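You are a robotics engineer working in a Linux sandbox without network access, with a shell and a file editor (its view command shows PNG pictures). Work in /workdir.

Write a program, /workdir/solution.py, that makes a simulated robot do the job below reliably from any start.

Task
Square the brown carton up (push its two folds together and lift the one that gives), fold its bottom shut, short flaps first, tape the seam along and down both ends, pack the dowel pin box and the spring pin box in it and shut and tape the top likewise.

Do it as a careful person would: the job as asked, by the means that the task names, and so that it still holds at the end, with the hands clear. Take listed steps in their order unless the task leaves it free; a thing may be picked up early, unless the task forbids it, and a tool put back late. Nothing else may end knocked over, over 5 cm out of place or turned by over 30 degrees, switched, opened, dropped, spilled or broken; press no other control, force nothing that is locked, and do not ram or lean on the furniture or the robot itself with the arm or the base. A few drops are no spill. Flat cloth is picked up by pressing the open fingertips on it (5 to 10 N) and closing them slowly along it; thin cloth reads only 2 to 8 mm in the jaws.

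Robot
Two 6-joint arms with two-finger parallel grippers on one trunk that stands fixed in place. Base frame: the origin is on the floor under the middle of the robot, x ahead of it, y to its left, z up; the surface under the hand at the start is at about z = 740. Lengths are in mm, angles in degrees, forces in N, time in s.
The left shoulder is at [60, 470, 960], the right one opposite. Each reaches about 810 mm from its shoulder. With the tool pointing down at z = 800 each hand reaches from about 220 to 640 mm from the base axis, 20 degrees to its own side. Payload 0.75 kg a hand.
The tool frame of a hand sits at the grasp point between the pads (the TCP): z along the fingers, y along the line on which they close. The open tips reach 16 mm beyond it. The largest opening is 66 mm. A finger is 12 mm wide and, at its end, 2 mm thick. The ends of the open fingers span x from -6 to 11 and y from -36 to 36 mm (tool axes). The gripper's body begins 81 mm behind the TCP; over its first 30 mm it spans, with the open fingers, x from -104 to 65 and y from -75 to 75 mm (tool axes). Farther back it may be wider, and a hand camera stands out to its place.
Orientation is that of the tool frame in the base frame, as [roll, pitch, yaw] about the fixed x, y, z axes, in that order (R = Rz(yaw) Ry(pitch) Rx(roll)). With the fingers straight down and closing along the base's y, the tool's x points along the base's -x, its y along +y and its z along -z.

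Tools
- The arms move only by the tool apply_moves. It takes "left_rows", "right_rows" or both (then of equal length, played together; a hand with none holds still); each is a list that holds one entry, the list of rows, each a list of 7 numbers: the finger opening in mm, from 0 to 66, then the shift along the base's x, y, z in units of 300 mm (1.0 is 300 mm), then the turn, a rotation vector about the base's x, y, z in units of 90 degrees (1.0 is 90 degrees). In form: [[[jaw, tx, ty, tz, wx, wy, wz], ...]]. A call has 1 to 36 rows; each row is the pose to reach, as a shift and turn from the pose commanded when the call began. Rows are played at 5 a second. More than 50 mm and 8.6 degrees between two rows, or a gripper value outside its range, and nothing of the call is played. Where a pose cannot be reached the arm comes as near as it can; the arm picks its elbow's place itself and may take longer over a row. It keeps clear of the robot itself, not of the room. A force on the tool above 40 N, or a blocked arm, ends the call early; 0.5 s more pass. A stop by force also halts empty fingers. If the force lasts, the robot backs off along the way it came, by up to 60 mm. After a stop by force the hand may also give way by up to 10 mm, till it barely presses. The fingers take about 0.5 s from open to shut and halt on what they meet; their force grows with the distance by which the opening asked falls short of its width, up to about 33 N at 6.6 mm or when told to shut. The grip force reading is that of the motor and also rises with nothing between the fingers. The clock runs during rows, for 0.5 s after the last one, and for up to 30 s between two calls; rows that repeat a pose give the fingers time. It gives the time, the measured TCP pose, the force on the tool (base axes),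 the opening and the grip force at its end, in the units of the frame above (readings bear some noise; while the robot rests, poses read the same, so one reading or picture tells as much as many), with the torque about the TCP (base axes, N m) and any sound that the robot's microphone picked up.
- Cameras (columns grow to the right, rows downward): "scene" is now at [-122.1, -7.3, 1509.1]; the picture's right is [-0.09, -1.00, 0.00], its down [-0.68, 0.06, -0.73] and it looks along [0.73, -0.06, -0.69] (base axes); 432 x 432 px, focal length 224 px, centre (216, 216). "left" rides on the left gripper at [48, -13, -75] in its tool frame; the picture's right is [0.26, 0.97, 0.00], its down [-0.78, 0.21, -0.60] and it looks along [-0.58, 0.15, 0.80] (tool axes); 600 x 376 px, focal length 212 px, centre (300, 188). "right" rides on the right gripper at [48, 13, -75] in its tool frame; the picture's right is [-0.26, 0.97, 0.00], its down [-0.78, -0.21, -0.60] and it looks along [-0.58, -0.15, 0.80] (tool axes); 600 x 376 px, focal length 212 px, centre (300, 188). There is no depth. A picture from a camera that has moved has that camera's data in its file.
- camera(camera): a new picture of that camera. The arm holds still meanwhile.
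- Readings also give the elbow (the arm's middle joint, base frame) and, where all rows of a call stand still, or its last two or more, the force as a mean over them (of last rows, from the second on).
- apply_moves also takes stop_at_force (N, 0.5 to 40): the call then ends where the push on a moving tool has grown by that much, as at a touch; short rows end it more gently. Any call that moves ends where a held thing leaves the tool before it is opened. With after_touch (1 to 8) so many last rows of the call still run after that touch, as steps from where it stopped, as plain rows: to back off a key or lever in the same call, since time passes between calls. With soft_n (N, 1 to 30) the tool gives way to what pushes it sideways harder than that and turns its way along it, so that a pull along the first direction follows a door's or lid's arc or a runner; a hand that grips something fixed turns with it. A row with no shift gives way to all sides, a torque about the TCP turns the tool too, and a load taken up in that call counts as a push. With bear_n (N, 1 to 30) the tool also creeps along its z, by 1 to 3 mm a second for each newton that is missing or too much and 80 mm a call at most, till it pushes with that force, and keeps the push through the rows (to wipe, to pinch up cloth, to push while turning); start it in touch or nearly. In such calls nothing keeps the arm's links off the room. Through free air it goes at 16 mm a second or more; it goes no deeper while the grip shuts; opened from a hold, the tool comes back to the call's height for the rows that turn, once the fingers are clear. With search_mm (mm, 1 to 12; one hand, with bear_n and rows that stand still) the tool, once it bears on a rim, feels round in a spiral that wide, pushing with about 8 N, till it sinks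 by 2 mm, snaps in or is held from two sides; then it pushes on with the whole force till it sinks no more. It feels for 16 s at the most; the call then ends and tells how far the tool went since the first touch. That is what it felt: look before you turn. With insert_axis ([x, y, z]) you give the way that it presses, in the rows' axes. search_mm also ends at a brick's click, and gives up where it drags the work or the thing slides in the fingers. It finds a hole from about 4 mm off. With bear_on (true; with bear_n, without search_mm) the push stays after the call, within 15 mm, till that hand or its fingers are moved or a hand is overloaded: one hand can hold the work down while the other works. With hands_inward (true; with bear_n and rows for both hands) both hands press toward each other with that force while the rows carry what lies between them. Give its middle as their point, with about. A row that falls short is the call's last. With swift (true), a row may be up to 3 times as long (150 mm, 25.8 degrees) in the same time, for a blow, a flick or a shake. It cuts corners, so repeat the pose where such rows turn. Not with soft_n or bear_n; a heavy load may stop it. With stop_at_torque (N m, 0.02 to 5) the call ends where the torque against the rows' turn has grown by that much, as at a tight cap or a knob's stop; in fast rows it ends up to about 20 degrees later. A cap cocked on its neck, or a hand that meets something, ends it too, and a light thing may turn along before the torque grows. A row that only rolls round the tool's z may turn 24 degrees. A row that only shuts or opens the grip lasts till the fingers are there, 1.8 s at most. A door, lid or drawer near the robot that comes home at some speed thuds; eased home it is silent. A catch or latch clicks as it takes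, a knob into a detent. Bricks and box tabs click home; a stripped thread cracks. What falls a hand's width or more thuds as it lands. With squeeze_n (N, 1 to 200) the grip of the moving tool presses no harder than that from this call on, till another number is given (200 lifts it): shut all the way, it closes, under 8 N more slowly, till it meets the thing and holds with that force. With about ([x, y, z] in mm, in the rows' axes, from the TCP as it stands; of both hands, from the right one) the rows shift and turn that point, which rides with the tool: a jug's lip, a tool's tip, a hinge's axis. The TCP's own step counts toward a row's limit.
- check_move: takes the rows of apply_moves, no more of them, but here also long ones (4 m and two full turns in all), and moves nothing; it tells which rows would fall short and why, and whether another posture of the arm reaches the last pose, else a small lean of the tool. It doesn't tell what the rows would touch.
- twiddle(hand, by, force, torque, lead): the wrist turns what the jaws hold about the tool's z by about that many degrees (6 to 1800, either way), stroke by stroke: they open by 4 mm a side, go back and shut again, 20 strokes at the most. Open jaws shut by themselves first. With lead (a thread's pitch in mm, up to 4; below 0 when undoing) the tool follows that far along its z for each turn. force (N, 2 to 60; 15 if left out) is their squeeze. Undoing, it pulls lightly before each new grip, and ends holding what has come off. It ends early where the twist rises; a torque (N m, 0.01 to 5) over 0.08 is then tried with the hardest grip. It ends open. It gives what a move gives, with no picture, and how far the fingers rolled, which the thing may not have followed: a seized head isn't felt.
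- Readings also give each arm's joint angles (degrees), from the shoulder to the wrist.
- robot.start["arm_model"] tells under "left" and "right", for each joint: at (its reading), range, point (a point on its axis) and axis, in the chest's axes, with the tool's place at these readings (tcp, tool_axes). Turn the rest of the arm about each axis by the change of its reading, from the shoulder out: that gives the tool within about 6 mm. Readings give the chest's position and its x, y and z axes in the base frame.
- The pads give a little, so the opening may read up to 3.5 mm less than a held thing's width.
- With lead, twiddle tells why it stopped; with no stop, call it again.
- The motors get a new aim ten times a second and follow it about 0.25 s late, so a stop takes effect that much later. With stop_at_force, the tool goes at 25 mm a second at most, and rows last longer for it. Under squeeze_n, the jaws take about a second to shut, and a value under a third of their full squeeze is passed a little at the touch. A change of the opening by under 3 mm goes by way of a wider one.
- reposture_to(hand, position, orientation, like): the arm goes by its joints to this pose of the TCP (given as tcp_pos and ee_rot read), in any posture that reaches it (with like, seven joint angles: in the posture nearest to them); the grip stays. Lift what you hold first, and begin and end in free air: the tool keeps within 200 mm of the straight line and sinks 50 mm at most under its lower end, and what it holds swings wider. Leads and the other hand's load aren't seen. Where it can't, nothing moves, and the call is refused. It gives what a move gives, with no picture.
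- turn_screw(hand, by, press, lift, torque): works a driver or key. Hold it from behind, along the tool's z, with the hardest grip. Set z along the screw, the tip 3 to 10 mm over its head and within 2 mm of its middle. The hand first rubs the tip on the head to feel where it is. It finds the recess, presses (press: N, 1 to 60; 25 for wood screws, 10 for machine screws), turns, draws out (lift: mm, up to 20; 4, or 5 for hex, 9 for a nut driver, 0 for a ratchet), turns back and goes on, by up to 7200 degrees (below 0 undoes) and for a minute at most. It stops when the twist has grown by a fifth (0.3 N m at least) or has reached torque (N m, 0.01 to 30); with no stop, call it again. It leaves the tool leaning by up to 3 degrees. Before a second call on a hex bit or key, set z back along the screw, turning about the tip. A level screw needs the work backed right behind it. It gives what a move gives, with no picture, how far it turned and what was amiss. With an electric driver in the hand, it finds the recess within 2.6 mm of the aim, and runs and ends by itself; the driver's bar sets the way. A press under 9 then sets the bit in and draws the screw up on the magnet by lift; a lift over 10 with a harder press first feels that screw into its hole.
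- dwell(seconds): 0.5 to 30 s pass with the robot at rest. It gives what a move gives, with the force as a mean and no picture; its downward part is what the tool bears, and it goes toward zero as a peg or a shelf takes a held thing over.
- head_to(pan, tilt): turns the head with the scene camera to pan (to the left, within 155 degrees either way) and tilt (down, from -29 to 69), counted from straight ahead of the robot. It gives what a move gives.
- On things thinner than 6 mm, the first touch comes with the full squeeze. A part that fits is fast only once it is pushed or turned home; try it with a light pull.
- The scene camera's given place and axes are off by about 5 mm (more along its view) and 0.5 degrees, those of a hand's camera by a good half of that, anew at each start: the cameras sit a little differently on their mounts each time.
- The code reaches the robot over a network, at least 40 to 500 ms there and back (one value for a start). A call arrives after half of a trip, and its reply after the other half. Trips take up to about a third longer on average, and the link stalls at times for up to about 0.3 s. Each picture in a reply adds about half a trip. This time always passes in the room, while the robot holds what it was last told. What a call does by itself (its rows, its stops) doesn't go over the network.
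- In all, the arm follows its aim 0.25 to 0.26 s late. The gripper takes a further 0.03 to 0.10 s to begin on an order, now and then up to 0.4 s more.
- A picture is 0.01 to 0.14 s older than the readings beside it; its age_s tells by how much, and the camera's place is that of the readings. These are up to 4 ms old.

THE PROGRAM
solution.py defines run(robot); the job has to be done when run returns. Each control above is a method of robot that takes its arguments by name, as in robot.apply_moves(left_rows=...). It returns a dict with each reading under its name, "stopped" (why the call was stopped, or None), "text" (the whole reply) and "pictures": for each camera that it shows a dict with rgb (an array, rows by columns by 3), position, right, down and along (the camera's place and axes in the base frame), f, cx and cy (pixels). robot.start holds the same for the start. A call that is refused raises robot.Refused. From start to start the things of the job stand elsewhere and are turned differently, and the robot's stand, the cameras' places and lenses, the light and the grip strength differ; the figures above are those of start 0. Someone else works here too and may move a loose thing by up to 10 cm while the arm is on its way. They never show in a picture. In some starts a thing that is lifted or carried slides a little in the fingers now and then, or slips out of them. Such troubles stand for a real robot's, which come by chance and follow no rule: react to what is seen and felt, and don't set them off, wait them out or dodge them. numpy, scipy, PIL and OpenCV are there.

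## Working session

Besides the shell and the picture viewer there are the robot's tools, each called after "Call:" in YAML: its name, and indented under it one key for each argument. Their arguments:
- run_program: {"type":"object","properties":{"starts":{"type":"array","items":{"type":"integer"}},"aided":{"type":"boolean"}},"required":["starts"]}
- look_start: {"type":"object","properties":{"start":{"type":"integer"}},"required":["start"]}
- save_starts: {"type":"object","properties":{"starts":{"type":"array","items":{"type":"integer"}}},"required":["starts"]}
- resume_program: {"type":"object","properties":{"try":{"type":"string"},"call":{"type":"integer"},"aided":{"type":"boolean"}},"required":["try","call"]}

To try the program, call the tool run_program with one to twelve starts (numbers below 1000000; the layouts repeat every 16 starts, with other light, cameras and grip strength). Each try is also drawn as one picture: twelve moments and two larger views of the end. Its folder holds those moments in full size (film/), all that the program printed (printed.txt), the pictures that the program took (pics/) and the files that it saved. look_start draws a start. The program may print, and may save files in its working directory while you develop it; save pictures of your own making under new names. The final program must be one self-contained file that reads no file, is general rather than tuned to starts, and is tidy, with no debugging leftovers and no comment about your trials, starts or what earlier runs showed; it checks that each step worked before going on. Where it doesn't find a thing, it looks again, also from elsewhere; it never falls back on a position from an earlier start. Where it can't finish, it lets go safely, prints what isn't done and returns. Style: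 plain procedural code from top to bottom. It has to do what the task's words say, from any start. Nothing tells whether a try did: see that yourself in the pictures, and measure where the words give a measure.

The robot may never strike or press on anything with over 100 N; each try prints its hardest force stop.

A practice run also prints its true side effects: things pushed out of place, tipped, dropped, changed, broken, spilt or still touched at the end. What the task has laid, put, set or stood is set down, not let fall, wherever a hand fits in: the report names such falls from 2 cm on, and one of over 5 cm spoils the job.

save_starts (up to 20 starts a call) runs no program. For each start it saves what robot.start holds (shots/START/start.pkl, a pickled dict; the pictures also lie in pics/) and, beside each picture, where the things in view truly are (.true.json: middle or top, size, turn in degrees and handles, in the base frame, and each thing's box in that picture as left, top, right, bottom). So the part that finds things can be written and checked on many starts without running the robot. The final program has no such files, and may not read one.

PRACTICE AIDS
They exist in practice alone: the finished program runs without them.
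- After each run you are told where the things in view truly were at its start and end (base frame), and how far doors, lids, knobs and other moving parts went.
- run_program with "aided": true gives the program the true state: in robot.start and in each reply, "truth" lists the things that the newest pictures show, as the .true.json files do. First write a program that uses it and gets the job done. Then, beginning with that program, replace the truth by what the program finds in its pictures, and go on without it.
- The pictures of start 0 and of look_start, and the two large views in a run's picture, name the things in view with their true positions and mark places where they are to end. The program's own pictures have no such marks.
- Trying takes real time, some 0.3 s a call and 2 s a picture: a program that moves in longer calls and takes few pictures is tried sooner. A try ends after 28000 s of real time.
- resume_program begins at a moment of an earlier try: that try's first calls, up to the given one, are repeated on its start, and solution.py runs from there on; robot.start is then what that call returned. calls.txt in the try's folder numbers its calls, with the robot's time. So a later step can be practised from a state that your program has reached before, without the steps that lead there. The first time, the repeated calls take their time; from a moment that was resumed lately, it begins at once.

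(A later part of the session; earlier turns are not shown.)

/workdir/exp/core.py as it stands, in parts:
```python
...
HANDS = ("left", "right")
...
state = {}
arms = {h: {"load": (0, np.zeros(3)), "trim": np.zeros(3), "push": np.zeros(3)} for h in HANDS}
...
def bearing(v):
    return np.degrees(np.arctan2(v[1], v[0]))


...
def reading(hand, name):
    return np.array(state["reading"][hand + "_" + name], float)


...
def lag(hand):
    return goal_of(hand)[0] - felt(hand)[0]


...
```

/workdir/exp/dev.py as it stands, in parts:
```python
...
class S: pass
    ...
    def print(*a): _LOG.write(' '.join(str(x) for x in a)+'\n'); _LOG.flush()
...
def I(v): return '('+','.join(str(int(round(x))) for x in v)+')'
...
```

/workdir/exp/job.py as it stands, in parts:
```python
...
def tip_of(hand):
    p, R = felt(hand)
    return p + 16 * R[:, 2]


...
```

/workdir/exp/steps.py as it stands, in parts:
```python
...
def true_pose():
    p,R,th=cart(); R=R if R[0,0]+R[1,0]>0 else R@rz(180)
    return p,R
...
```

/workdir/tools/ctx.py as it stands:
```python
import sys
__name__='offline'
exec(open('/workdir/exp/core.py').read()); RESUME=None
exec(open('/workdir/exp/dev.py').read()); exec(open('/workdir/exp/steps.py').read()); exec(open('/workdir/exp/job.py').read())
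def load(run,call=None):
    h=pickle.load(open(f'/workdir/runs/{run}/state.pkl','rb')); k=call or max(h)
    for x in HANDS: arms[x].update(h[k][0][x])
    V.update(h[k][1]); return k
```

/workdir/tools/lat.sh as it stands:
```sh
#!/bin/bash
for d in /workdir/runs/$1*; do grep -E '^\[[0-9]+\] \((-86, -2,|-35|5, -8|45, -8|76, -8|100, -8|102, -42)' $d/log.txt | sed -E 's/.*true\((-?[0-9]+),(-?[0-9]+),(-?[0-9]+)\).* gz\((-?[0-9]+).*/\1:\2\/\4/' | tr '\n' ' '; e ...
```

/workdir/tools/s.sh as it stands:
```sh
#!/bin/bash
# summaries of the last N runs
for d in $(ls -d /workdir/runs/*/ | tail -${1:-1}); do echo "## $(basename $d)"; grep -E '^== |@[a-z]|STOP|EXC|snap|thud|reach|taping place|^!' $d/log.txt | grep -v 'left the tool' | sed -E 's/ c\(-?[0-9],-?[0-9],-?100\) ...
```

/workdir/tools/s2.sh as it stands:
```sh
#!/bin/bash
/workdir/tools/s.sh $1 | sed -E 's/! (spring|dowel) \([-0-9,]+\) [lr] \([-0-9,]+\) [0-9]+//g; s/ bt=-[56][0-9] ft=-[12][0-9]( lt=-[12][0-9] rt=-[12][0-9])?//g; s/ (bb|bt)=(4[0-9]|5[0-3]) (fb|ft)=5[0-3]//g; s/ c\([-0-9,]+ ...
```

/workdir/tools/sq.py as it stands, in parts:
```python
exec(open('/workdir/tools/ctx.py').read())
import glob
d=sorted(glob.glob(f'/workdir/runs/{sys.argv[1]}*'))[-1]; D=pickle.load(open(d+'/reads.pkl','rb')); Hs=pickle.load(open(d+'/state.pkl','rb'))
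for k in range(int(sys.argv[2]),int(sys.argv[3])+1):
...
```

Call:
run_program:
  starts: [6,10,12,15,7,8]
  aided: true

```text
start 6: the program ran to its end; ended at 97 s after 57 calls; force stops 1, the hardest at 40 N; side effects: pin carton is still touched; pin carton back is still touched; picture: runs/086_start6/film.png
truly, at the start (base frame, mm): brown carton middle [347.0, -42.0, 742.0], turned -62.0 degrees; dowel pin box middle [590.0, 51.0, 757.0], turned -166.0 degrees; brown carton inside top [308.0, -63.0, 813.0], turned -62.0 degrees; spring pin box middle [637.0, -62.0, 757.0], turned -169.0 degrees; brown carton back bottom flap middle [337.0, -206.0, 751.0], turned to 0.0 degrees (shut 90.0, open 0.0); brown carton back wall middle [413.0, -165.0, 751.0], turned to 178.0 degrees (shut 90.0, open 0.0); brown carton back top flap middle [489.0, -124.0, 751.0], turned to 0.0 degrees (shut 90.0, open 0.0); brown carton front bottom flap middle [271.0, -82.0, 742.0], turned to 0.0 degrees (shut 90.0, open 0.0); brown carton left bottom flap middle [260.0, -54.0, 748.0], turned to 0.0 degrees (shut 90.0, open 0.0); brown carton left wall middle [333.0, -15.0, 748.0], turned to 2.0 degrees (shut 90.0, open 0.0); brown carton front top flap middle [423.0, -1.0, 742.0], turned to 0.0 degrees (shut 90.0, open 0.0); brown carton left top flap middle [405.0, 24.0, 748.0], turned to 0.0 degrees (shut 90.0, open 0.0); red tape gun middle [415.0, 239.0, 769.0], turned 2.0 degrees; bronze bush middle [502.0, -536.0, 757.0], turned 90.0 degrees
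truly, at the end (base frame, mm): brown carton middle [355.0, -60.0, 744.0], turned -94.0 degrees; dowel pin box middle [590.0, 51.0, 757.0], turned -166.0 degrees; brown carton inside top [311.0, -56.0, 816.0], turned -94.0 degrees; spring pin box middle [637.0, -62.0, 757.0], turned -169.0 degrees; brown carton left wall middle [357.0, -30.0, 750.0], turned to 2.0 degrees (shut 90.0, open 0.0); brown carton right wall middle [344.0, -230.0, 749.0], turned to 2.0 degrees (shut 90.0, open 0.0); brown carton right bottom flap middle [262.0, -224.0, 750.0], turned to 0.1 degrees (shut 90.0, open 0.0); brown carton back wall middle [346.0, -199.0, 755.0], turned to 178.0 degrees (shut 90.0, open 0.0); brown carton left bottom flap middle [275.0, -24.0, 750.0], turned to 0.0 degrees (shut 90.0, open 0.0); brown carton left top flap middle [439.0, -35.0, 749.0], turned to 0.0 degrees (shut 90.0, open 0.0); brown carton back bottom flap middle [260.0, -194.0, 755.0], turned to 0.0 degrees (shut 90.0, open 0.0); brown carton front bottom flap middle [269.0, -54.0, 745.0], turned to 0.3 degrees (shut 90.0, open 0.0); brown carton front top flap middle [441.0, -65.0, 743.0], turned to 0.0 degrees (shut 90.0, open 0.0); brown carton back top flap middle [432.0, -205.0, 754.0], turned to 0.0 degrees (shut 90.0, open 0.0); red tape gun middle [415.0, 239.0, 769.0], turned 2.0 degrees; kitting board middle [592.0, -592.0, 756.0], turned -90.0 degrees
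truly, parts that move: brown carton back bottom flap turns from 90 (shut) to 0 (open) degrees: 0 at the start, 0 to 0 on the way, 0 at the end; brown carton back wall turns from 90 (shut) to 0 (open) degrees: 178 at the start, 178 to 178 on the way, 178 at the end; brown carton back top flap turns from 90 (shut) to 0 (open) degrees: 0 at the start, 0 to 0 on the way, 0 at the end; brown carton front bottom flap turns from 90 (shut) to 0 (open) degrees: 0 at the start, 0 to 0.3 on the way, 0.3 at the end; brown carton left bottom flap turns from 90 (shut) to 0 (open) degrees: 0 at the start, 0 to 0 on the way, 0 at the end; brown carton left wall turns from 90 (shut) to 0 (open) degrees: 2 at the start, 2 to 2 on the way, 2 at the end; brown carton front top flap turns from 90 (shut) to 0 (open) degrees: 0 at the start, 0 to 0 on the way, 0 at the end; brown carton left top flap turns from 90 (shut) to 0 (open) degrees: 0 at the start, 0 to 0 on the way, 0 at the end

start 10: the program ran to its end; ended at 973 s after 501 calls; force stops 0; side effects: none; picture: runs/086_start10/film.png
truly, at the start (base frame, mm): brown carton middle [385.0, 67.0, 742.0], turned -79.0 degrees; dowel pin box middle [638.0, 197.0, 757.0], turned 149.0 degrees; brown carton inside top [341.0, 59.0, 813.0], turned -79.0 degrees; spring pin box middle [631.0, 62.0, 757.0], turned -71.0 degrees; brown carton back bottom flap middle [327.0, -87.0, 751.0], turned to 0.0 degrees (shut 90.0, open 0.0); brown carton back wall middle [411.0, -70.0, 751.0], turned to 178.0 degrees (shut 90.0, open 0.0); brown carton back top flap middle [496.0, -54.0, 751.0], turned to 0.0 degrees (shut 90.0, open 0.0); brown carton front bottom flap middle [300.0, 51.0, 742.0], turned to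 0.0 degrees (shut 90.0, open 0.0); brown carton left bottom flap middle [298.0, 81.0, 748.0], turned to 0.0 degrees (shut 90.0, open 0.0); red tape gun middle [430.0, 336.0, 769.0], turned 0.0 degrees; brown carton left wall middle [379.0, 97.0, 748.0], turned to 2.0 degrees (shut 90.0, open 0.0); brown carton front top flap middle [470.0, 83.0, 742.0], turned to 0.0 degrees (shut 90.0, open 0.0); brown carton left top flap middle [460.0, 112.0, 748.0], turned to 0.0 degrees (shut 90.0, open 0.0); bronze bush middle [502.0, -436.0, 757.0], turned 90.0 degrees
truly, at the end (base frame, mm): brown carton middle [362.0, -19.0, 792.0], turned -130.0 degrees; dowel pin box middle [325.0, 41.0, 763.0], turned -38.0 degrees; brown carton inside top [307.0, 27.0, 748.0], turned -130.0 degrees; spring pin box middle [288.0, 6.0, 763.0], turned 141.0 degrees; brown carton left wall middle [371.0, 103.0, 792.0], turned to 88.0 degrees (shut 90.0, open 0.0); brown carton right wall middle [239.0, -52.0, 792.0], turned to 88.0 degrees (shut 90.0, open 0.0); brown carton right top flap middle [262.0, -25.0, 837.0], turned to 92.8 degrees (shut 90.0, open 0.0); brown carton left top flap middle [349.0, 75.0, 834.0], turned to 98.5 degrees (shut 90.0, open 0.0); brown carton left bottom flap middle [349.0, 75.0, 745.0], turned to 89.7 degrees (shut 90.0, open 0.0); brown carton front top flap middle [341.0, -2.0, 866.0], turned to 50.4 degrees (shut 90.0, open 0.0); brown carton back top flap middle [270.0, 52.0, 866.0], turned to 50.7 degrees (shut 90.0, open 0.0); brown carton back wall middle [249.0, 70.0, 792.0], turned to 92.0 degrees (shut 90.0, open 0.0); brown carton front bottom flap middle [334.0, 4.0, 742.0], turned to 90.0 degrees (shut 90.0, open 0.0); brown carton back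 bottom flap middle [276.0, 47.0, 742.0], turned to 90.0 degrees (shut 90.0, open 0.0); red tape gun middle [435.0, 338.0, 769.0], turned -5.0 degrees; carton leaflet middle [841.0, 158.0, 873.0], turned -94.0 degrees
truly, parts that move: brown carton back bottom flap turns from 90 (shut) to 0 (open) degrees: 0 at the start, -6.1 to 90.6 on the way, 90 at the end; brown carton back wall turns from 90 (shut) to 0 (open) degrees: 178 at the start, 45 to 178 on the way, 92 at the end; brown carton back top flap turns from 90 (shut) to 0 (open) degrees: 0 at the start, -97.3 to 90.6 on the way, 50.7 at the end; brown carton front bottom flap turns from 90 (shut) to 0 (open) degrees: 0 at the start, 0 to 90.7 on the way, 90 at the end; brown carton left bottom flap turns from 90 (shut) to 0 (open) degrees: 0 at the start, 0 to 165.1 on the way, 89.7 at the end; brown carton left wall turns from 90 (shut) to 0 (open) degrees: 2 at the start, 2 to 135 on the way, 88 at the end; brown carton front top flap turns from 90 (shut) to 0 (open) degrees: 0 at the start, -39.7 to 90.7 on the way, 50.4 at the end; brown carton left top flap turns from 90 (shut) to 0 (open) degrees: 0 at the start, -37.3 to 167.5 on the way, 98.5 at the end

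start 12: the program ran to its end; ended at 1072 s after 543 calls; force stops 0; side effects: none; picture: runs/086_start12/film.png
truly, at the start (base frame, mm): brown carton middle [359.0, 224.0, 742.0], turned -72.0 degrees; dowel pin box middle [608.0, 69.0, 757.0], turned 130.0 degrees; brown carton inside top [316.0, 210.0, 813.0], turned -72.0 degrees; spring pin box middle [575.0, 235.0, 757.0], turned 94.0 degrees; feed unit base middle [562.0, -590.0, 803.0], turned -90.0 degrees; bronze bush middle [502.0, -732.0, 757.0], turned 90.0 degrees; bronze bush middle [502.0, -448.0, 757.0], turned 90.0 degrees; red tape gun middle [415.0, 439.0, 769.0], turned 2.0 degrees; short sleeve middle [562.0, -732.0, 763.0], turned 90.0 degrees; feed roller middle [502.0, -392.0, 759.0], turned 90.0 degrees; feed roller middle [562.0, -788.0, 759.0], turned 90.0 degrees; feed roller middle [562.0, -392.0, 759.0], turned 90.0 degrees; toothed pulley middle [622.0, -732.0, 755.0], turned 90.0 degrees; bronze bush middle [502.0, -844.0, 757.0], turned 90.0 degrees; bronze bush middle [502.0, -336.0, 757.0], turned 90.0 degrees; roller shaft middle [682.0, -732.0, 815.0], turned 90.0 degrees
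truly, at the end (base frame, mm): brown carton middle [382.0, -33.0, 792.0], turned -133.0 degrees; brown carton left top flap middle [374.0, 61.0, 835.0], turned to 96.6 degrees (shut 90.0, open 0.0); brown carton back top flap middle [299.0, 35.0, 843.0], turned to 90.2 degrees (shut 90.0, open 0.0); brown carton front top flap middle [356.0, -9.0, 843.0], turned to 90.5 degrees (shut 90.0, open 0.0); brown carton left wall middle [397.0, 88.0, 792.0], turned to 87.2 degrees (shut 90.0, open 0.0); brown carton back wall middle [273.0, 60.0, 792.0], turned to 92.8 degrees (shut 90.0, open 0.0)
truly, parts that move: brown carton left top flap turns from 90 (shut) to 0 (open) degrees: 0 at the start, -35.7 to 161.3 on the way, 96.6 at the end; brown carton left wall turns from 90 (shut) to 0 (open) degrees: 2 at the start, 2 to 133.5 on the way, 87.2 at the end; brown carton front top flap turns from 90 (shut) to 0 (open) degrees: 0 at the start, -36.6 to 90.5 on the way, 90.5 at the end; brown carton left bottom flap turns from 90 (shut) to 0 (open) degrees: 0 at the start, 0 to 163.2 on the way, 89.7 at the end; brown carton back wall turns from 90 (shut) to 0 (open) degrees: 178 at the start, 46.5 to 178 on the way, 92.8 at the end; brown carton back bottom flap turns from 90 (shut) to 0 (open) degrees: 0 at the start, -8.4 to 90.7 on the way, 90 at the end; brown carton front bottom flap turns from 90 (shut) to 0 (open) degrees: 0 at the start, 0 to 90.7 on the way, 90 at the end; brown carton back top flap turns from 90 (shut) to 0 (open) degrees: 0 at the start, -108.4 to 90.6 on the way, 90.2 at the end

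start 15: the program ran to its end; ended at 1166 s after 603 calls; force stops 0; side effects: none; picture: runs/086_start15/film.png
truly, at the start (base frame, mm): dowel pin box middle [588.0, 194.0, 757.0], turned -9.0 degrees; brown carton inside top [343.0, 121.0, 813.0], turned -56.0 degrees; spring pin box middle [557.0, -144.0, 757.0], turned 173.0 degrees; brown carton back bottom flap middle [386.0, -18.0, 751.0], turned to 0.0 degrees (shut 90.0, open 0.0); red tape gun middle [452.0, 336.0, 769.0], turned -1.0 degrees; brown carton left top flap middle [432.0, 217.0, 748.0], turned to 0.0 degrees (shut 90.0, open 0.0); brown carton back wall middle [458.0, 30.0, 751.0], turned to 178.0 degrees (shut 90.0, open 0.0); brown carton front top flap middle [452.0, 194.0, 742.0], turned to 0.0 degrees (shut 90.0, open 0.0); brown carton left wall middle [363.0, 171.0, 748.0], turned to 2.0 degrees (shut 90.0, open 0.0); brown carton front bottom flap middle [308.0, 98.0, 742.0], turned to 0.0 degrees (shut 90.0, open 0.0); brown carton left bottom flap middle [295.0, 125.0, 748.0], turned to 0.0 degrees (shut 90.0, open 0.0); brown carton back top flap middle [530.0, 78.0, 751.0], turned to 0.0 degrees (shut 90.0, open 0.0)
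truly, at the end (base frame, mm): brown carton left top flap middle [371.0, 58.0, 836.0], turned to 95.5 degrees (shut 90.0, open 0.0); brown carton back top flap middle [296.0, 33.0, 843.0], turned to 90.2 degrees (shut 90.0, open 0.0); brown carton front top flap middle [353.0, -12.0, 843.0], turned to 90.5 degrees (shut 90.0, open 0.0); brown carton left wall middle [395.0, 85.0, 792.0], turned to 87.2 degrees (shut 90.0, open 0.0); brown carton back wall middle [270.0, 58.0, 792.0], turned to 92.8 degrees (shut 90.0, open 0.0); brown carton right top flap middle [277.0, -36.0, 836.0], turned to 95.1 degrees (shut 90.0, open 0.0); red tape gun middle [452.0, 340.0, 769.0], turned -2.0 degrees
truly, parts that move: brown carton back bottom flap turns from 90 (shut) to 0 (open) degrees: 0 at the start, -8.6 to 90.6 on the way, 90 at the end; brown carton left top flap turns from 90 (shut) to 0 (open) degrees: 0 at the start, -39.4 to 162.1 on the way, 95.5 at the end; brown carton back wall turns from 90 (shut) to 0 (open) degrees: 178 at the start, 45 to 178 on the way, 92.8 at the end; brown carton front top flap turns from 90 (shut) to 0 (open) degrees: 0 at the start, -38.9 to 90.5 on the way, 90.5 at the end; brown carton left wall turns from 90 (shut) to 0 (open) degrees: 2 at the start, 2 to 135 on the way, 87.2 at the end; brown carton front bottom flap turns from 90 (shut) to 0 (open) degrees: 0 at the start, 0 to 90.5 on the way, 90 at the end; brown carton left bottom flap turns from 90 (shut) to 0 (open) degrees: 0 at the start, 0 to 162.2 on the way, 89.7 at the end; brown carton back top flap turns from 90 (shut) to 0 (open) degrees: 0 at the start, -103.7 to 90.5 on the way, 90.2 at the end

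start 7: the program ran to its end; ended at 1082 s after 559 calls; force stops 0; side effects: none; picture: runs/086_start7/film.png
truly, at the start (base frame, mm): brown carton middle [318.0, 100.0, 742.0], turned -91.0 degrees; dowel pin box middle [618.0, 151.0, 757.0], turned 77.0 degrees; brown carton inside top [273.0, 100.0, 813.0], turned -91.0 degrees; spring pin box middle [618.0, -65.0, 757.0], turned -155.0 degrees; brown carton back top flap middle [402.0, -42.0, 751.0], turned to 0.0 degrees (shut 90.0, open 0.0); brown carton back wall middle [315.0, -40.0, 751.0], turned to 178.0 degrees (shut 90.0, open 0.0); red tape gun middle [415.0, 339.0, 769.0], turned 2.0 degrees; brown carton back bottom flap middle [229.0, -39.0, 751.0], turned to 0.0 degrees (shut 90.0, open 0.0); brown carton left top flap middle [401.0, 128.0, 748.0], turned to 0.0 degrees (shut 90.0, open 0.0); brown carton left wall middle [318.0, 130.0, 748.0], turned to 2.0 degrees (shut 90.0, open 0.0); brown carton front top flap middle [404.0, 98.0, 742.0], turned to 0.0 degrees (shut 90.0, open 0.0); brown carton left bottom flap middle [236.0, 131.0, 748.0], turned to 0.0 degrees (shut 90.0, open 0.0); feed roller middle [502.0, -492.0, 759.0], turned 90.0 degrees; feed roller middle [562.0, -492.0, 759.0], turned 90.0 degrees
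truly, at the end (base frame, mm): brown carton left top flap middle [364.0, 63.0, 836.0], turned to 94.8 degrees (shut 90.0, open 0.0); brown carton back top flap middle [289.0, 37.0, 843.0], turned to 90.1 degrees (shut 90.0, open 0.0); brown carton front top flap middle [346.0, -7.0, 843.0], turned to 90.5 degrees (shut 90.0, open 0.0); brown carton left wall middle [387.0, 90.0, 792.0], turned to 87.3 degrees (shut 90.0, open 0.0); brown carton right top flap middle [271.0, -33.0, 837.0], turned to 94.1 degrees (shut 90.0, open 0.0); brown carton back wall middle [263.0, 62.0, 792.0], turned to 92.7 degrees (shut 90.0, open 0.0); red tape gun middle [418.0, 335.0, 769.0], turned -4.0 degrees
truly, parts that move: brown carton back top flap turns from 90 (shut) to 0 (open) degrees: 0 at the start, -104.8 to 90.5 on the way, 90.1 at the end; brown carton back wall turns from 90 (shut) to 0 (open) degrees: 178 at the start, 45 to 178 on the way, 92.7 at the end; brown carton back bottom flap turns from 90 (shut) to 0 (open) degrees: 0 at the start, -11 to 90.5 on the way, 90 at the end; brown carton left top flap turns from 90 (shut) to 0 (open) degrees: 0 at the start, -33.3 to 163.7 on the way, 94.8 at the end; brown carton left wall turns from 90 (shut) to 0 (open) degrees: 2 at the start, 2 to 135 on the way, 87.3 at the end; brown carton front top flap turns from 90 (shut) to 0 (open) degrees: 0 at the start, -39.2 to 90.5 on the way, 90.5 at the end; brown carton left bottom flap turns from 90 (shut) to 0 (open) degrees: 0 at the start, 0 to 165.8 on the way, 89.7 at the end; brown carton front bottom flap turns from 90 (shut) to 0 (open) degrees: 0.2 at the start, 0.2 to 90.6 on the way, 90 at the end

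start 8: the program ran to its end; ended at 891 s after 481 calls; force stops 0; side effects: none; picture: runs/086_start8/film.png
truly, at the start (base frame, mm): dowel pin box middle [594.0, 82.0, 757.0], turned -163.0 degrees; brown carton inside top [328.0, -14.0, 813.0], turned -80.0 degrees; spring pin box middle [585.0, -167.0, 757.0], turned -99.0 degrees; brown carton back bottom flap middle [312.0, -159.0, 751.0], turned to 0.0 degrees (shut 90.0, open 0.0); brown carton back wall middle [397.0, -144.0, 751.0], turned to 178.0 degrees (shut 90.0, open 0.0); brown carton back top flap middle [482.0, -128.0, 751.0], turned to 0.0 degrees (shut 90.0, open 0.0); brown carton front bottom flap middle [287.0, -22.0, 742.0], turned to 0.0 degrees (shut 90.0, open 0.0); brown carton left bottom flap middle [286.0, 9.0, 748.0], turned to 0.0 degrees (shut 90.0, open 0.0); brown carton left wall middle [367.0, 23.0, 748.0], turned to 2.0 degrees (shut 90.0, open 0.0); brown carton front top flap middle [457.0, 9.0, 742.0], turned to 0.0 degrees (shut 90.0, open 0.0); brown carton left top flap middle [448.0, 38.0, 748.0], turned to 0.0 degrees (shut 90.0, open 0.0)
truly, at the end (base frame, mm): brown carton middle [351.0, -19.0, 792.0], turned -140.0 degrees; dowel pin box middle [316.0, 53.0, 763.0], turned -47.0 degrees; spring pin box middle [274.0, 27.0, 763.0], turned 133.0 degrees; brown carton left wall middle [380.0, 100.0, 792.0], turned to 87.6 degrees (shut 90.0, open 0.0); brown carton left top flap middle [354.0, 76.0, 833.0], turned to 99.9 degrees (shut 90.0, open 0.0); brown carton right wall middle [225.0, -32.0, 792.0], turned to 87.6 degrees (shut 90.0, open 0.0); brown carton right top flap middle [251.0, -8.0, 837.0], turned to 93.9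 degrees (shut 90.0, open 0.0); brown carton left bottom flap middle [354.0, 75.0, 745.0], turned to 89.7 degrees (shut 90.0, open 0.0); brown carton right bottom flap middle [251.0, -8.0, 745.0], turned to 89.7 degrees (shut 90.0, open 0.0); red tape gun middle [440.0, 233.0, 769.0], turned -9.0 degrees; brown carton back top flap middle [272.0, 65.0, 864.0], turned to 53.1 degrees (shut 90.0, open 0.0); brown carton front top flap middle [333.0, 2.0, 866.0], turned to 50.2 degrees (shut 90.0, open 0.0); brown carton back wall middle [254.0, 87.0, 792.0], turned to 92.4 degrees (shut 90.0, open 0.0); brown carton front bottom flap middle [328.0, 8.0, 742.0], turned to 90.0 degrees (shut 90.0, open 0.0); carton leaflet middle [828.0, 54.0, 873.0], turned -92.0 degrees
truly, parts that move: brown carton back bottom flap turns from 90 (shut) to 0 (open) degrees: 0 at the start, -10.2 to 90.7 on the way, 90 at the end; brown carton back wall turns from 90 (shut) to 0 (open) degrees: 178 at the start, 45 to 178 on the way, 92.4 at the end; brown carton back top flap turns from 90 (shut) to 0 (open) degrees: 0 at the start, -26.8 to 90.5 on the way, 53.1 at the end; brown carton front bottom flap turns from 90 (shut) to 0 (open) degrees: 0 at the start, 0 to 90.7 on the way, 90 at the end; brown carton left bottom flap turns from 90 (shut) to 0 (open) degrees: 0 at the start, 0 to 167.6 on the way, 89.7 at the end; brown carton left wall turns from 90 (shut) to 0 (open) degrees: 2 at the start, 2 to 135 on the way, 87.6 at the end; brown carton front top flap turns from 90 (shut) to 0 (open) degrees: 0 at the start, -21.8 to 90.6 on the way, 50.2 at the end; brown carton left top flap turns from 90 (shut) to 0 (open) degrees: 0 at the start, -34.8 to 168.4 on the way, 99.9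 at the end
```

```bash
cd /workdir && tools/s2.sh 6; tools/lat.sh 086
```

```text
## 086_start10
|0@0 398,-2:-19 th2 350,-115:-2 th2 |1@19 341,-58:-5 |2@55 338,-38:-8 th86 |3@75 341,-37:-8 |4@103 346,-27:-1 bb=50 bt=2 fb=53 |5@124 320,2:65 318,5:73 |6@167 321,0:74 bt=5 ft=-3 ~snap 310,4:68 |7@247 342,-43:0 |8@269 373,-44:-9 |9@298 325,-29:-5 |10@318 330,-18:-14 |11@340 330,-17:-14 |12@377 329,-10:-13 |13@426 330,-9:-13 |14@452 327,-9:-11 |15@473 306,25:64 right hand out of reach, approached as far as the arm can: row 6 (row 6: the arm would meet the robot's body; EXC: 
## 086_start12
|0@0 381,158:-31 th2 349,-116:-3 th2 |1@20 349,-47:-3 |2@55 333,-54:3 th85 |3@75 335,-51:3 |4@102 334,-45:6 bb=50 bt=2 fb=53 |5@124 315,10:68 |6@148 315,10:68 bt=3 ~snap 313,12:68 |7@229 338,-43:0 |8@251 371,-44:5 |9@280 324,-38:4 |10@300 340,-38:0 |11@323 339,-38:0 |12@348 339,-29:-1 |13@383 342,-26:0 ft=-18 |14@409 335,-24:-2 |15@430 328,12:68 |16@453 328,12:68 ~snap, ~snap, snap 328,13:68 |17@531 
## 086_start15
|0@0 419,88:-56 th2 347,-122:1 th2 |1@19 347,-120:1 th2 347,-119:2 th2 346,-56:1 |2@102 335,-48:6 |3@122 334,-51:5 |4@148 333,-43:9 |5@170 316,6:69 |6@193 317,6:69 bt=3 ~snap 313,7:67 bt=2 |7@272 331,-47:-2 |8@295 363,-45:-3 |9@324 324,-32:8 |10@346 334,-37:2 |11@369 334,-38:2 |12@404 335,-43:2 |13@441 339,-44:4 |14@467 332,-43:9 |15@488 324,12:69 |16@510 324,10:69 ~snap, ~snap 324,11:69 |17@591 
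## 086_start6
|0@0 380,-103:-47 th2 350,-134:2 th2 |1@19 348,-132:3 th2 [57] STOP stopped in row 7 (left hand): the force on the tool passed its limit at 40 N (the readings EXC: 
## 086_start7
|0@0 316,30:2 th2 347,-118:0 th2 |1@20 345,-48:-1 |2@56 333,-41:8 |3@76 333,-44:9 |4@103 331,-37:9 ft=2 |5@125 310,10:68 |6@148 312,9:68 bt=2 ~snap 308,11:66 |7@228 338,-47:-1 |8@250 351,-42:-6 |9@278 324,-25:10 |10@298 333,-28:2 |11@322 333,-27:2 |12@359 336,-14:2 ft=-20 lt=-15 rt=-16 |13@394 343,-16:7 |14@420 336,-14:9 |15@442 316,17:68 |16@466 317,15:68 ~snap, ~snap 317,15:68 |17@547 
## 086_start8
|0@0 384,-75:-18 th2 347,-126:0 th2 |1@21 338,-62:1 |2@56 337,-33:5 |3@76 343,-26:7 |4@104 354,-26:6 |5@126 315,4:72 |6@150 321,-2:72 bt=5 ft=-3 ~snap, ~snap 314,1:69 bt=2 |7@231 342,-48:4 |8@254 361,-46:-3 |9@282 329,-16:10 |10@303 252,1:-2 bt=-11 ft=-22 lt=-16 rt=-23 |11@329 262,14:-3 ft=-22 lt=-16 rt=-23 |12@367 276,4:-4 bt=-10 ft=-22 lt=-16 rt=-23 |13@403 279,4:-1 bt=-10 ft=-22 |14@431 275,1:2 |15@452 303,34:76 right hand out of reach, approached as far as the arm can: row 6 (row 6: the arm would meet the robot's body; EXC: 
-117:-1/-1 -47:4/0 -20:1/1 28:1/-3 69:-5/-6 93:-5/-6 115:2/-2 
-117:-1/2 -46:-3/-1 -10:-1/-2 35:-2/-3 71:1/-4 92:3/-4 116:17/2 -117:4/-4 -42:-4/0 -8:-3/-2 35:-4/-4 70:0/-5 93:3/-5 115:9/-3 
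-116:0/1 -42:-1/1 -8:-2/-2 34:1/-4 71:1/-5 94:4/-5 117:-1/-5 -115:0/-2 -46:-5/-3 -10:0/-3 35:-2/-5 71:1/-5 93:2/-5 115:12/-2 

-117:2/-1 -43:-7/0 -8:-5/-2 32:-4/-5 71:-2/-6 94:-1/-6 118:-9/-8 -114:0/-3 -41:-9/0 -10:-7/-3 34:-1/-4 71:1/-6 94:1/-5 115:14/-1 
-117:2/-1 -47:3/-1 -15:3/0 30:-1/-4 71:-3/-6 94:-1/-6 117:-1/-5 
```

```bash
cd /workdir && cat > tools/sq2.py <<'E'
exec(open('/workdir/tools/ctx.py').read())
import glob,re
rows=[]
for d in sorted(glob.glob('/workdir/runs/08[0-6]*')):
    L=open(d+'/log.txt').read(); D=pickle.load(open(d+'/reads.pkl','rb'))
    for k,l,r,s0,s1 in re.findall(r'\[(\d+)\] push \((\d+),(\d+)\).*\n +span (\d+) (\d+)',L):
        k=int(k); o=[]
        for j in (k-1,k,k+1):
            state['reading']=D[j]; o+=[tip_of('left')[2]-int(l),tip_of('right')[2]-int(r)]
        rows.append((int(s0)-int(s1)>8,d[14:].replace('start',''),I(o),s0,D[k]['right_force'][1]))
for r in sorted(rows)[:8]: print(*r)
print(' '.join(r[1][4:]+r[2][r[2].index(',')+1:].join(['(','']) for r in sorted(rows)[8:]))
E
python tools/sq2.py; awk '/== 10/,/== 11/' runs/086_start8/log.txt | cut -c1-150
```

```text
False 081_10 (1,4,1,5,1,22) 346 -20.7
False 083_1 (0,3,1,4,1,24) 342 -23.6
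False 083_1 (0,4,1,4,1,21) 343 -19.4
False 085_6 (0,4,0,5,0,20) 351 -26.5
False 086_15 (1,4,1,6,1,22) 342 -23.7
False 086_15 (1,5,1,5,1,20) 342 -20.5
False 086_6 (0,4,0,4,0,18) 351 -26.9
False 086_6 (0,4,0,4,0,20) 351 -31.0
1(5,2,6,2,23) 10(6,1,7,1,23) 12(6,2,6,2,22) 2(5,2,7,2,22) 5(6,2,7,2,23) 9(5,0,6,0,24) 1(4,2,5,2,22) 3(6,1,7,1,24) 5(5,2,5,2,21) 1(6,0,7,0,24) 10(5,1,6,1,22) 12(7,2,7,2,23) 15(6,1,7,1,23) 3(6,1,7,2,23) 9(7,1,7,1,26) 1(6,1,6,1,23) 10(4,1,5,1,22) 12(6,2,7,2,23) 15(6,0,7,0,22) 3(6,2,7,3,23) 9(5,1,6,1,21) 1(4,1,5,1,23) 10(5,1,6,1,23) 12(6,2,7,2,22) 15(6,0,7,0,24) 7(7,3,8,3,23) 9(5,1,6,1,23) 10(5,1,5,1,22) 12(7,2,7,2,23) 15(6,0,8,0,23) 6(3,0,4,0,22) 7(5,2,6,2,22) 8(5,1,6,1,22) 10(5,1,6,1,23) 12(5,2,6,2,21) 15(7,0,8,0,23) 7(5,2,6,2,22) 8(6,1,6,1,22)
== 10 spread @303
      C(327,-2,792) a(11,99,0) c(0,0,100) th88 lb=96 lt=-16 rb=94 rt=-24
     @spread C(252,1,792) a(-2,100,0) c(0,0,100) th88 bt=-11 ft=-22 lt=-16 rt=-23
== 11 box @329
```

```bash
cd /workdir && cat > tools/cl.py <<'E'
# cl.py RUN a b : fingertips in the carton's frame
exec(open('/workdir/tools/ctx.py').read())
import glob
d=sorted(glob.glob(f'/workdir/runs/{sys.argv[1]}*'))[-1]; D=pickle.load(open(d+'/reads.pkl','rb')); Hs=pickle.load(open(d+'/state.pkl','rb'))
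for k in range(int(sys.argv[2]),int(sys.argv[3])+1):
    r=D.get(k)
    if not r or 'left_tcp_pos' not in r: continue
    state['reading']=r; S.truth=r['truth']
    for h in HANDS: arms[h].update(Hs[k][0][h])
    p,R=true_pose(); a=R[:,0]; A=np.array([a,np.cross(Z,a),Z])
    print(k,I(p),round(bearing(a)),*[f"{h[0]}{I(A@(tip_of(h)-p))} lag{I(A@lag(h))} F{I(A@reading(h,'force'))} o{reading(h,'opening'):.0f}" for h in HANDS],' '.join(''.join(w[0] for w in n.split()[:2])+f"={t['now']:.0f}" for n,t in sorted(S.truth.items()) if 'top flap' in n and len(sys.argv)>4))
E
python tools/cl.py 086_start10 456 467; python tools/cl.py 086_start8 316 324 f
```

```text
456 (330,-9,792) 98 l(0,159,152) lag(0,1,0) F(11,-2,1) o0 r(-135,-104,153) lag(0,-2,-2) F(-7,20,-2) o0 
457 (330,-9,792) 98 l(0,160,61) lag(0,-1,0) F(-4,1,3) o0 r(-135,-105,66) lag(0,0,0) F(1,-3,3) o0 
458 (330,-9,792) 98 l(1,160,60) lag(-1,-1,1) F(-2,1,4) o0 r(0,-105,67) lag(0,0,-1) F(-10,17,2) o0 
459 (328,-9,792) 97 l(-1,158,59) lag(-1,-1,2) F(1,1,4) o0 r(-3,-82,64) lag(3,3,-2) F(-1,-2,-4) o0 
460 (327,-9,792) 96 l(-2,78,100) lag(0,-5,-1) F(2,3,-5) o0 r(-1,-82,65) lag(3,2,-3) F(3,-8,-4) o0 
461 (327,-9,792) 96 l(-2,47,88) lag(1,-3,0) F(8,8,3) o0 r(-1,-82,65) lag(3,2,-3) F(3,-9,-4) o0 
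462 (327,-9,792) 96 l(0,33,64) lag(-1,-2,3) F(-1,3,8) o0 r(-2,-82,65) lag(3,2,-4) F(3,-9,-4) o0 
463 (327,-9,792) 96 l(1,32,56) lag(-2,-3,-5) F(4,6,24) o0 r(-2,-83,66) lag(3,3,-4) F(4,-8,-3) o0 
464 (327,-9,792) 96 l(1,32,56) lag(-2,-3,-5) F(5,7,25) o0 r(-3,-85,96) lag(5,5,3) F(12,-23,-2) o0 
465 (327,-9,792) 96 l(1,32,56) lag(-2,-3,-5) F(6,5,24) o0 r(-3,-54,89) lag(4,4,-1) F(9,-21,1) o0 
466 (327,-9,792) 96 l(1,32,56) lag(-2,-3,-5) F(5,5,24) o0 r(-2,-36,67) lag(3,-1,0) F(5,-11,6) o0 
467 (327,-9,792) 96 l(1,32,56) lag(-2,-3,-5) F(4,5,23) o0 r(-2,-31,49) lag(3,-4,3) F(-10,9,15) o0 
316 (327,-2,792) 83 l(309,-76,275) lag(0,-3,-2) F(-1,1,-6) o0 r(-276,-168,277) lag(0,2,0) F(-3,8,-4) o0 bt=1 ft=-1 lt=-16 rt=-24
317 (327,-3,792) 83 l(259,-162,341) lag(0,-3,-2) F(1,8,-5) o0 r(-276,-168,278) lag(0,3,0) F(-3,7,-2) o0 bt=1 ft=-1 lt=-16 rt=-24
318 (327,-3,792) 83 l(258,-162,342) lag(0,-2,-3) F(1,6,-4) o0 r(-198,-182,324) lag(-1,1,2) F(3,-5,2) o0 bt=1 ft=-1 lt=-16 rt=-24
319 (327,-2,792) 83 l(-14,41,198) lag(-1,2,-3) F(11,7,-4) o0 r(-13,-48,197) lag(0,-1,-2) F(-10,7,-2) o0 bt=1 ft=-1 lt=-16 rt=-24
320 (327,-2,792) 83 l(-15,43,110) lag(1,0,0) F(-2,-1,5) o0 r(-14,-45,108) lag(1,-3,2) F(-1,1,4) o0 bt=1 ft=-1 lt=-16 rt=-24
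321 (327,-2,792) 83 l(-15,43,109) lag(1,0,0) F(-1,-2,5) o0 r(-13,-53,111) lag(0,4,-1) F(-9,7,0) o0 bt=1 ft=-1 lt=-16 rt=-24
322 (327,-2,792) 83 l(-15,43,109) lag(1,0,1) F(0,-1,4) o0 r(-14,-48,107) lag(1,-1,2) F(1,-1,4) o0 bt=1 ft=-1 lt=-16 rt=-24
323 (256,1,794) 91 l(-5,45,37) lag(0,-1,-4) F(0,1,9) o0 r(-28,-180,90) lag(-3,0,-2) F(-5,7,0) o0 bt=-11 ft=-22 lt=-16 rt=-24
324 (255,1,795) 91 l(-4,44,32) lag(-1,0,0) F(0,-1,5) o0 r(-28,-181,88) lag(-3,1,-2) F(-4,4,1) o0 bt=-11 ft=-22 lt=-16 rt=-24
```

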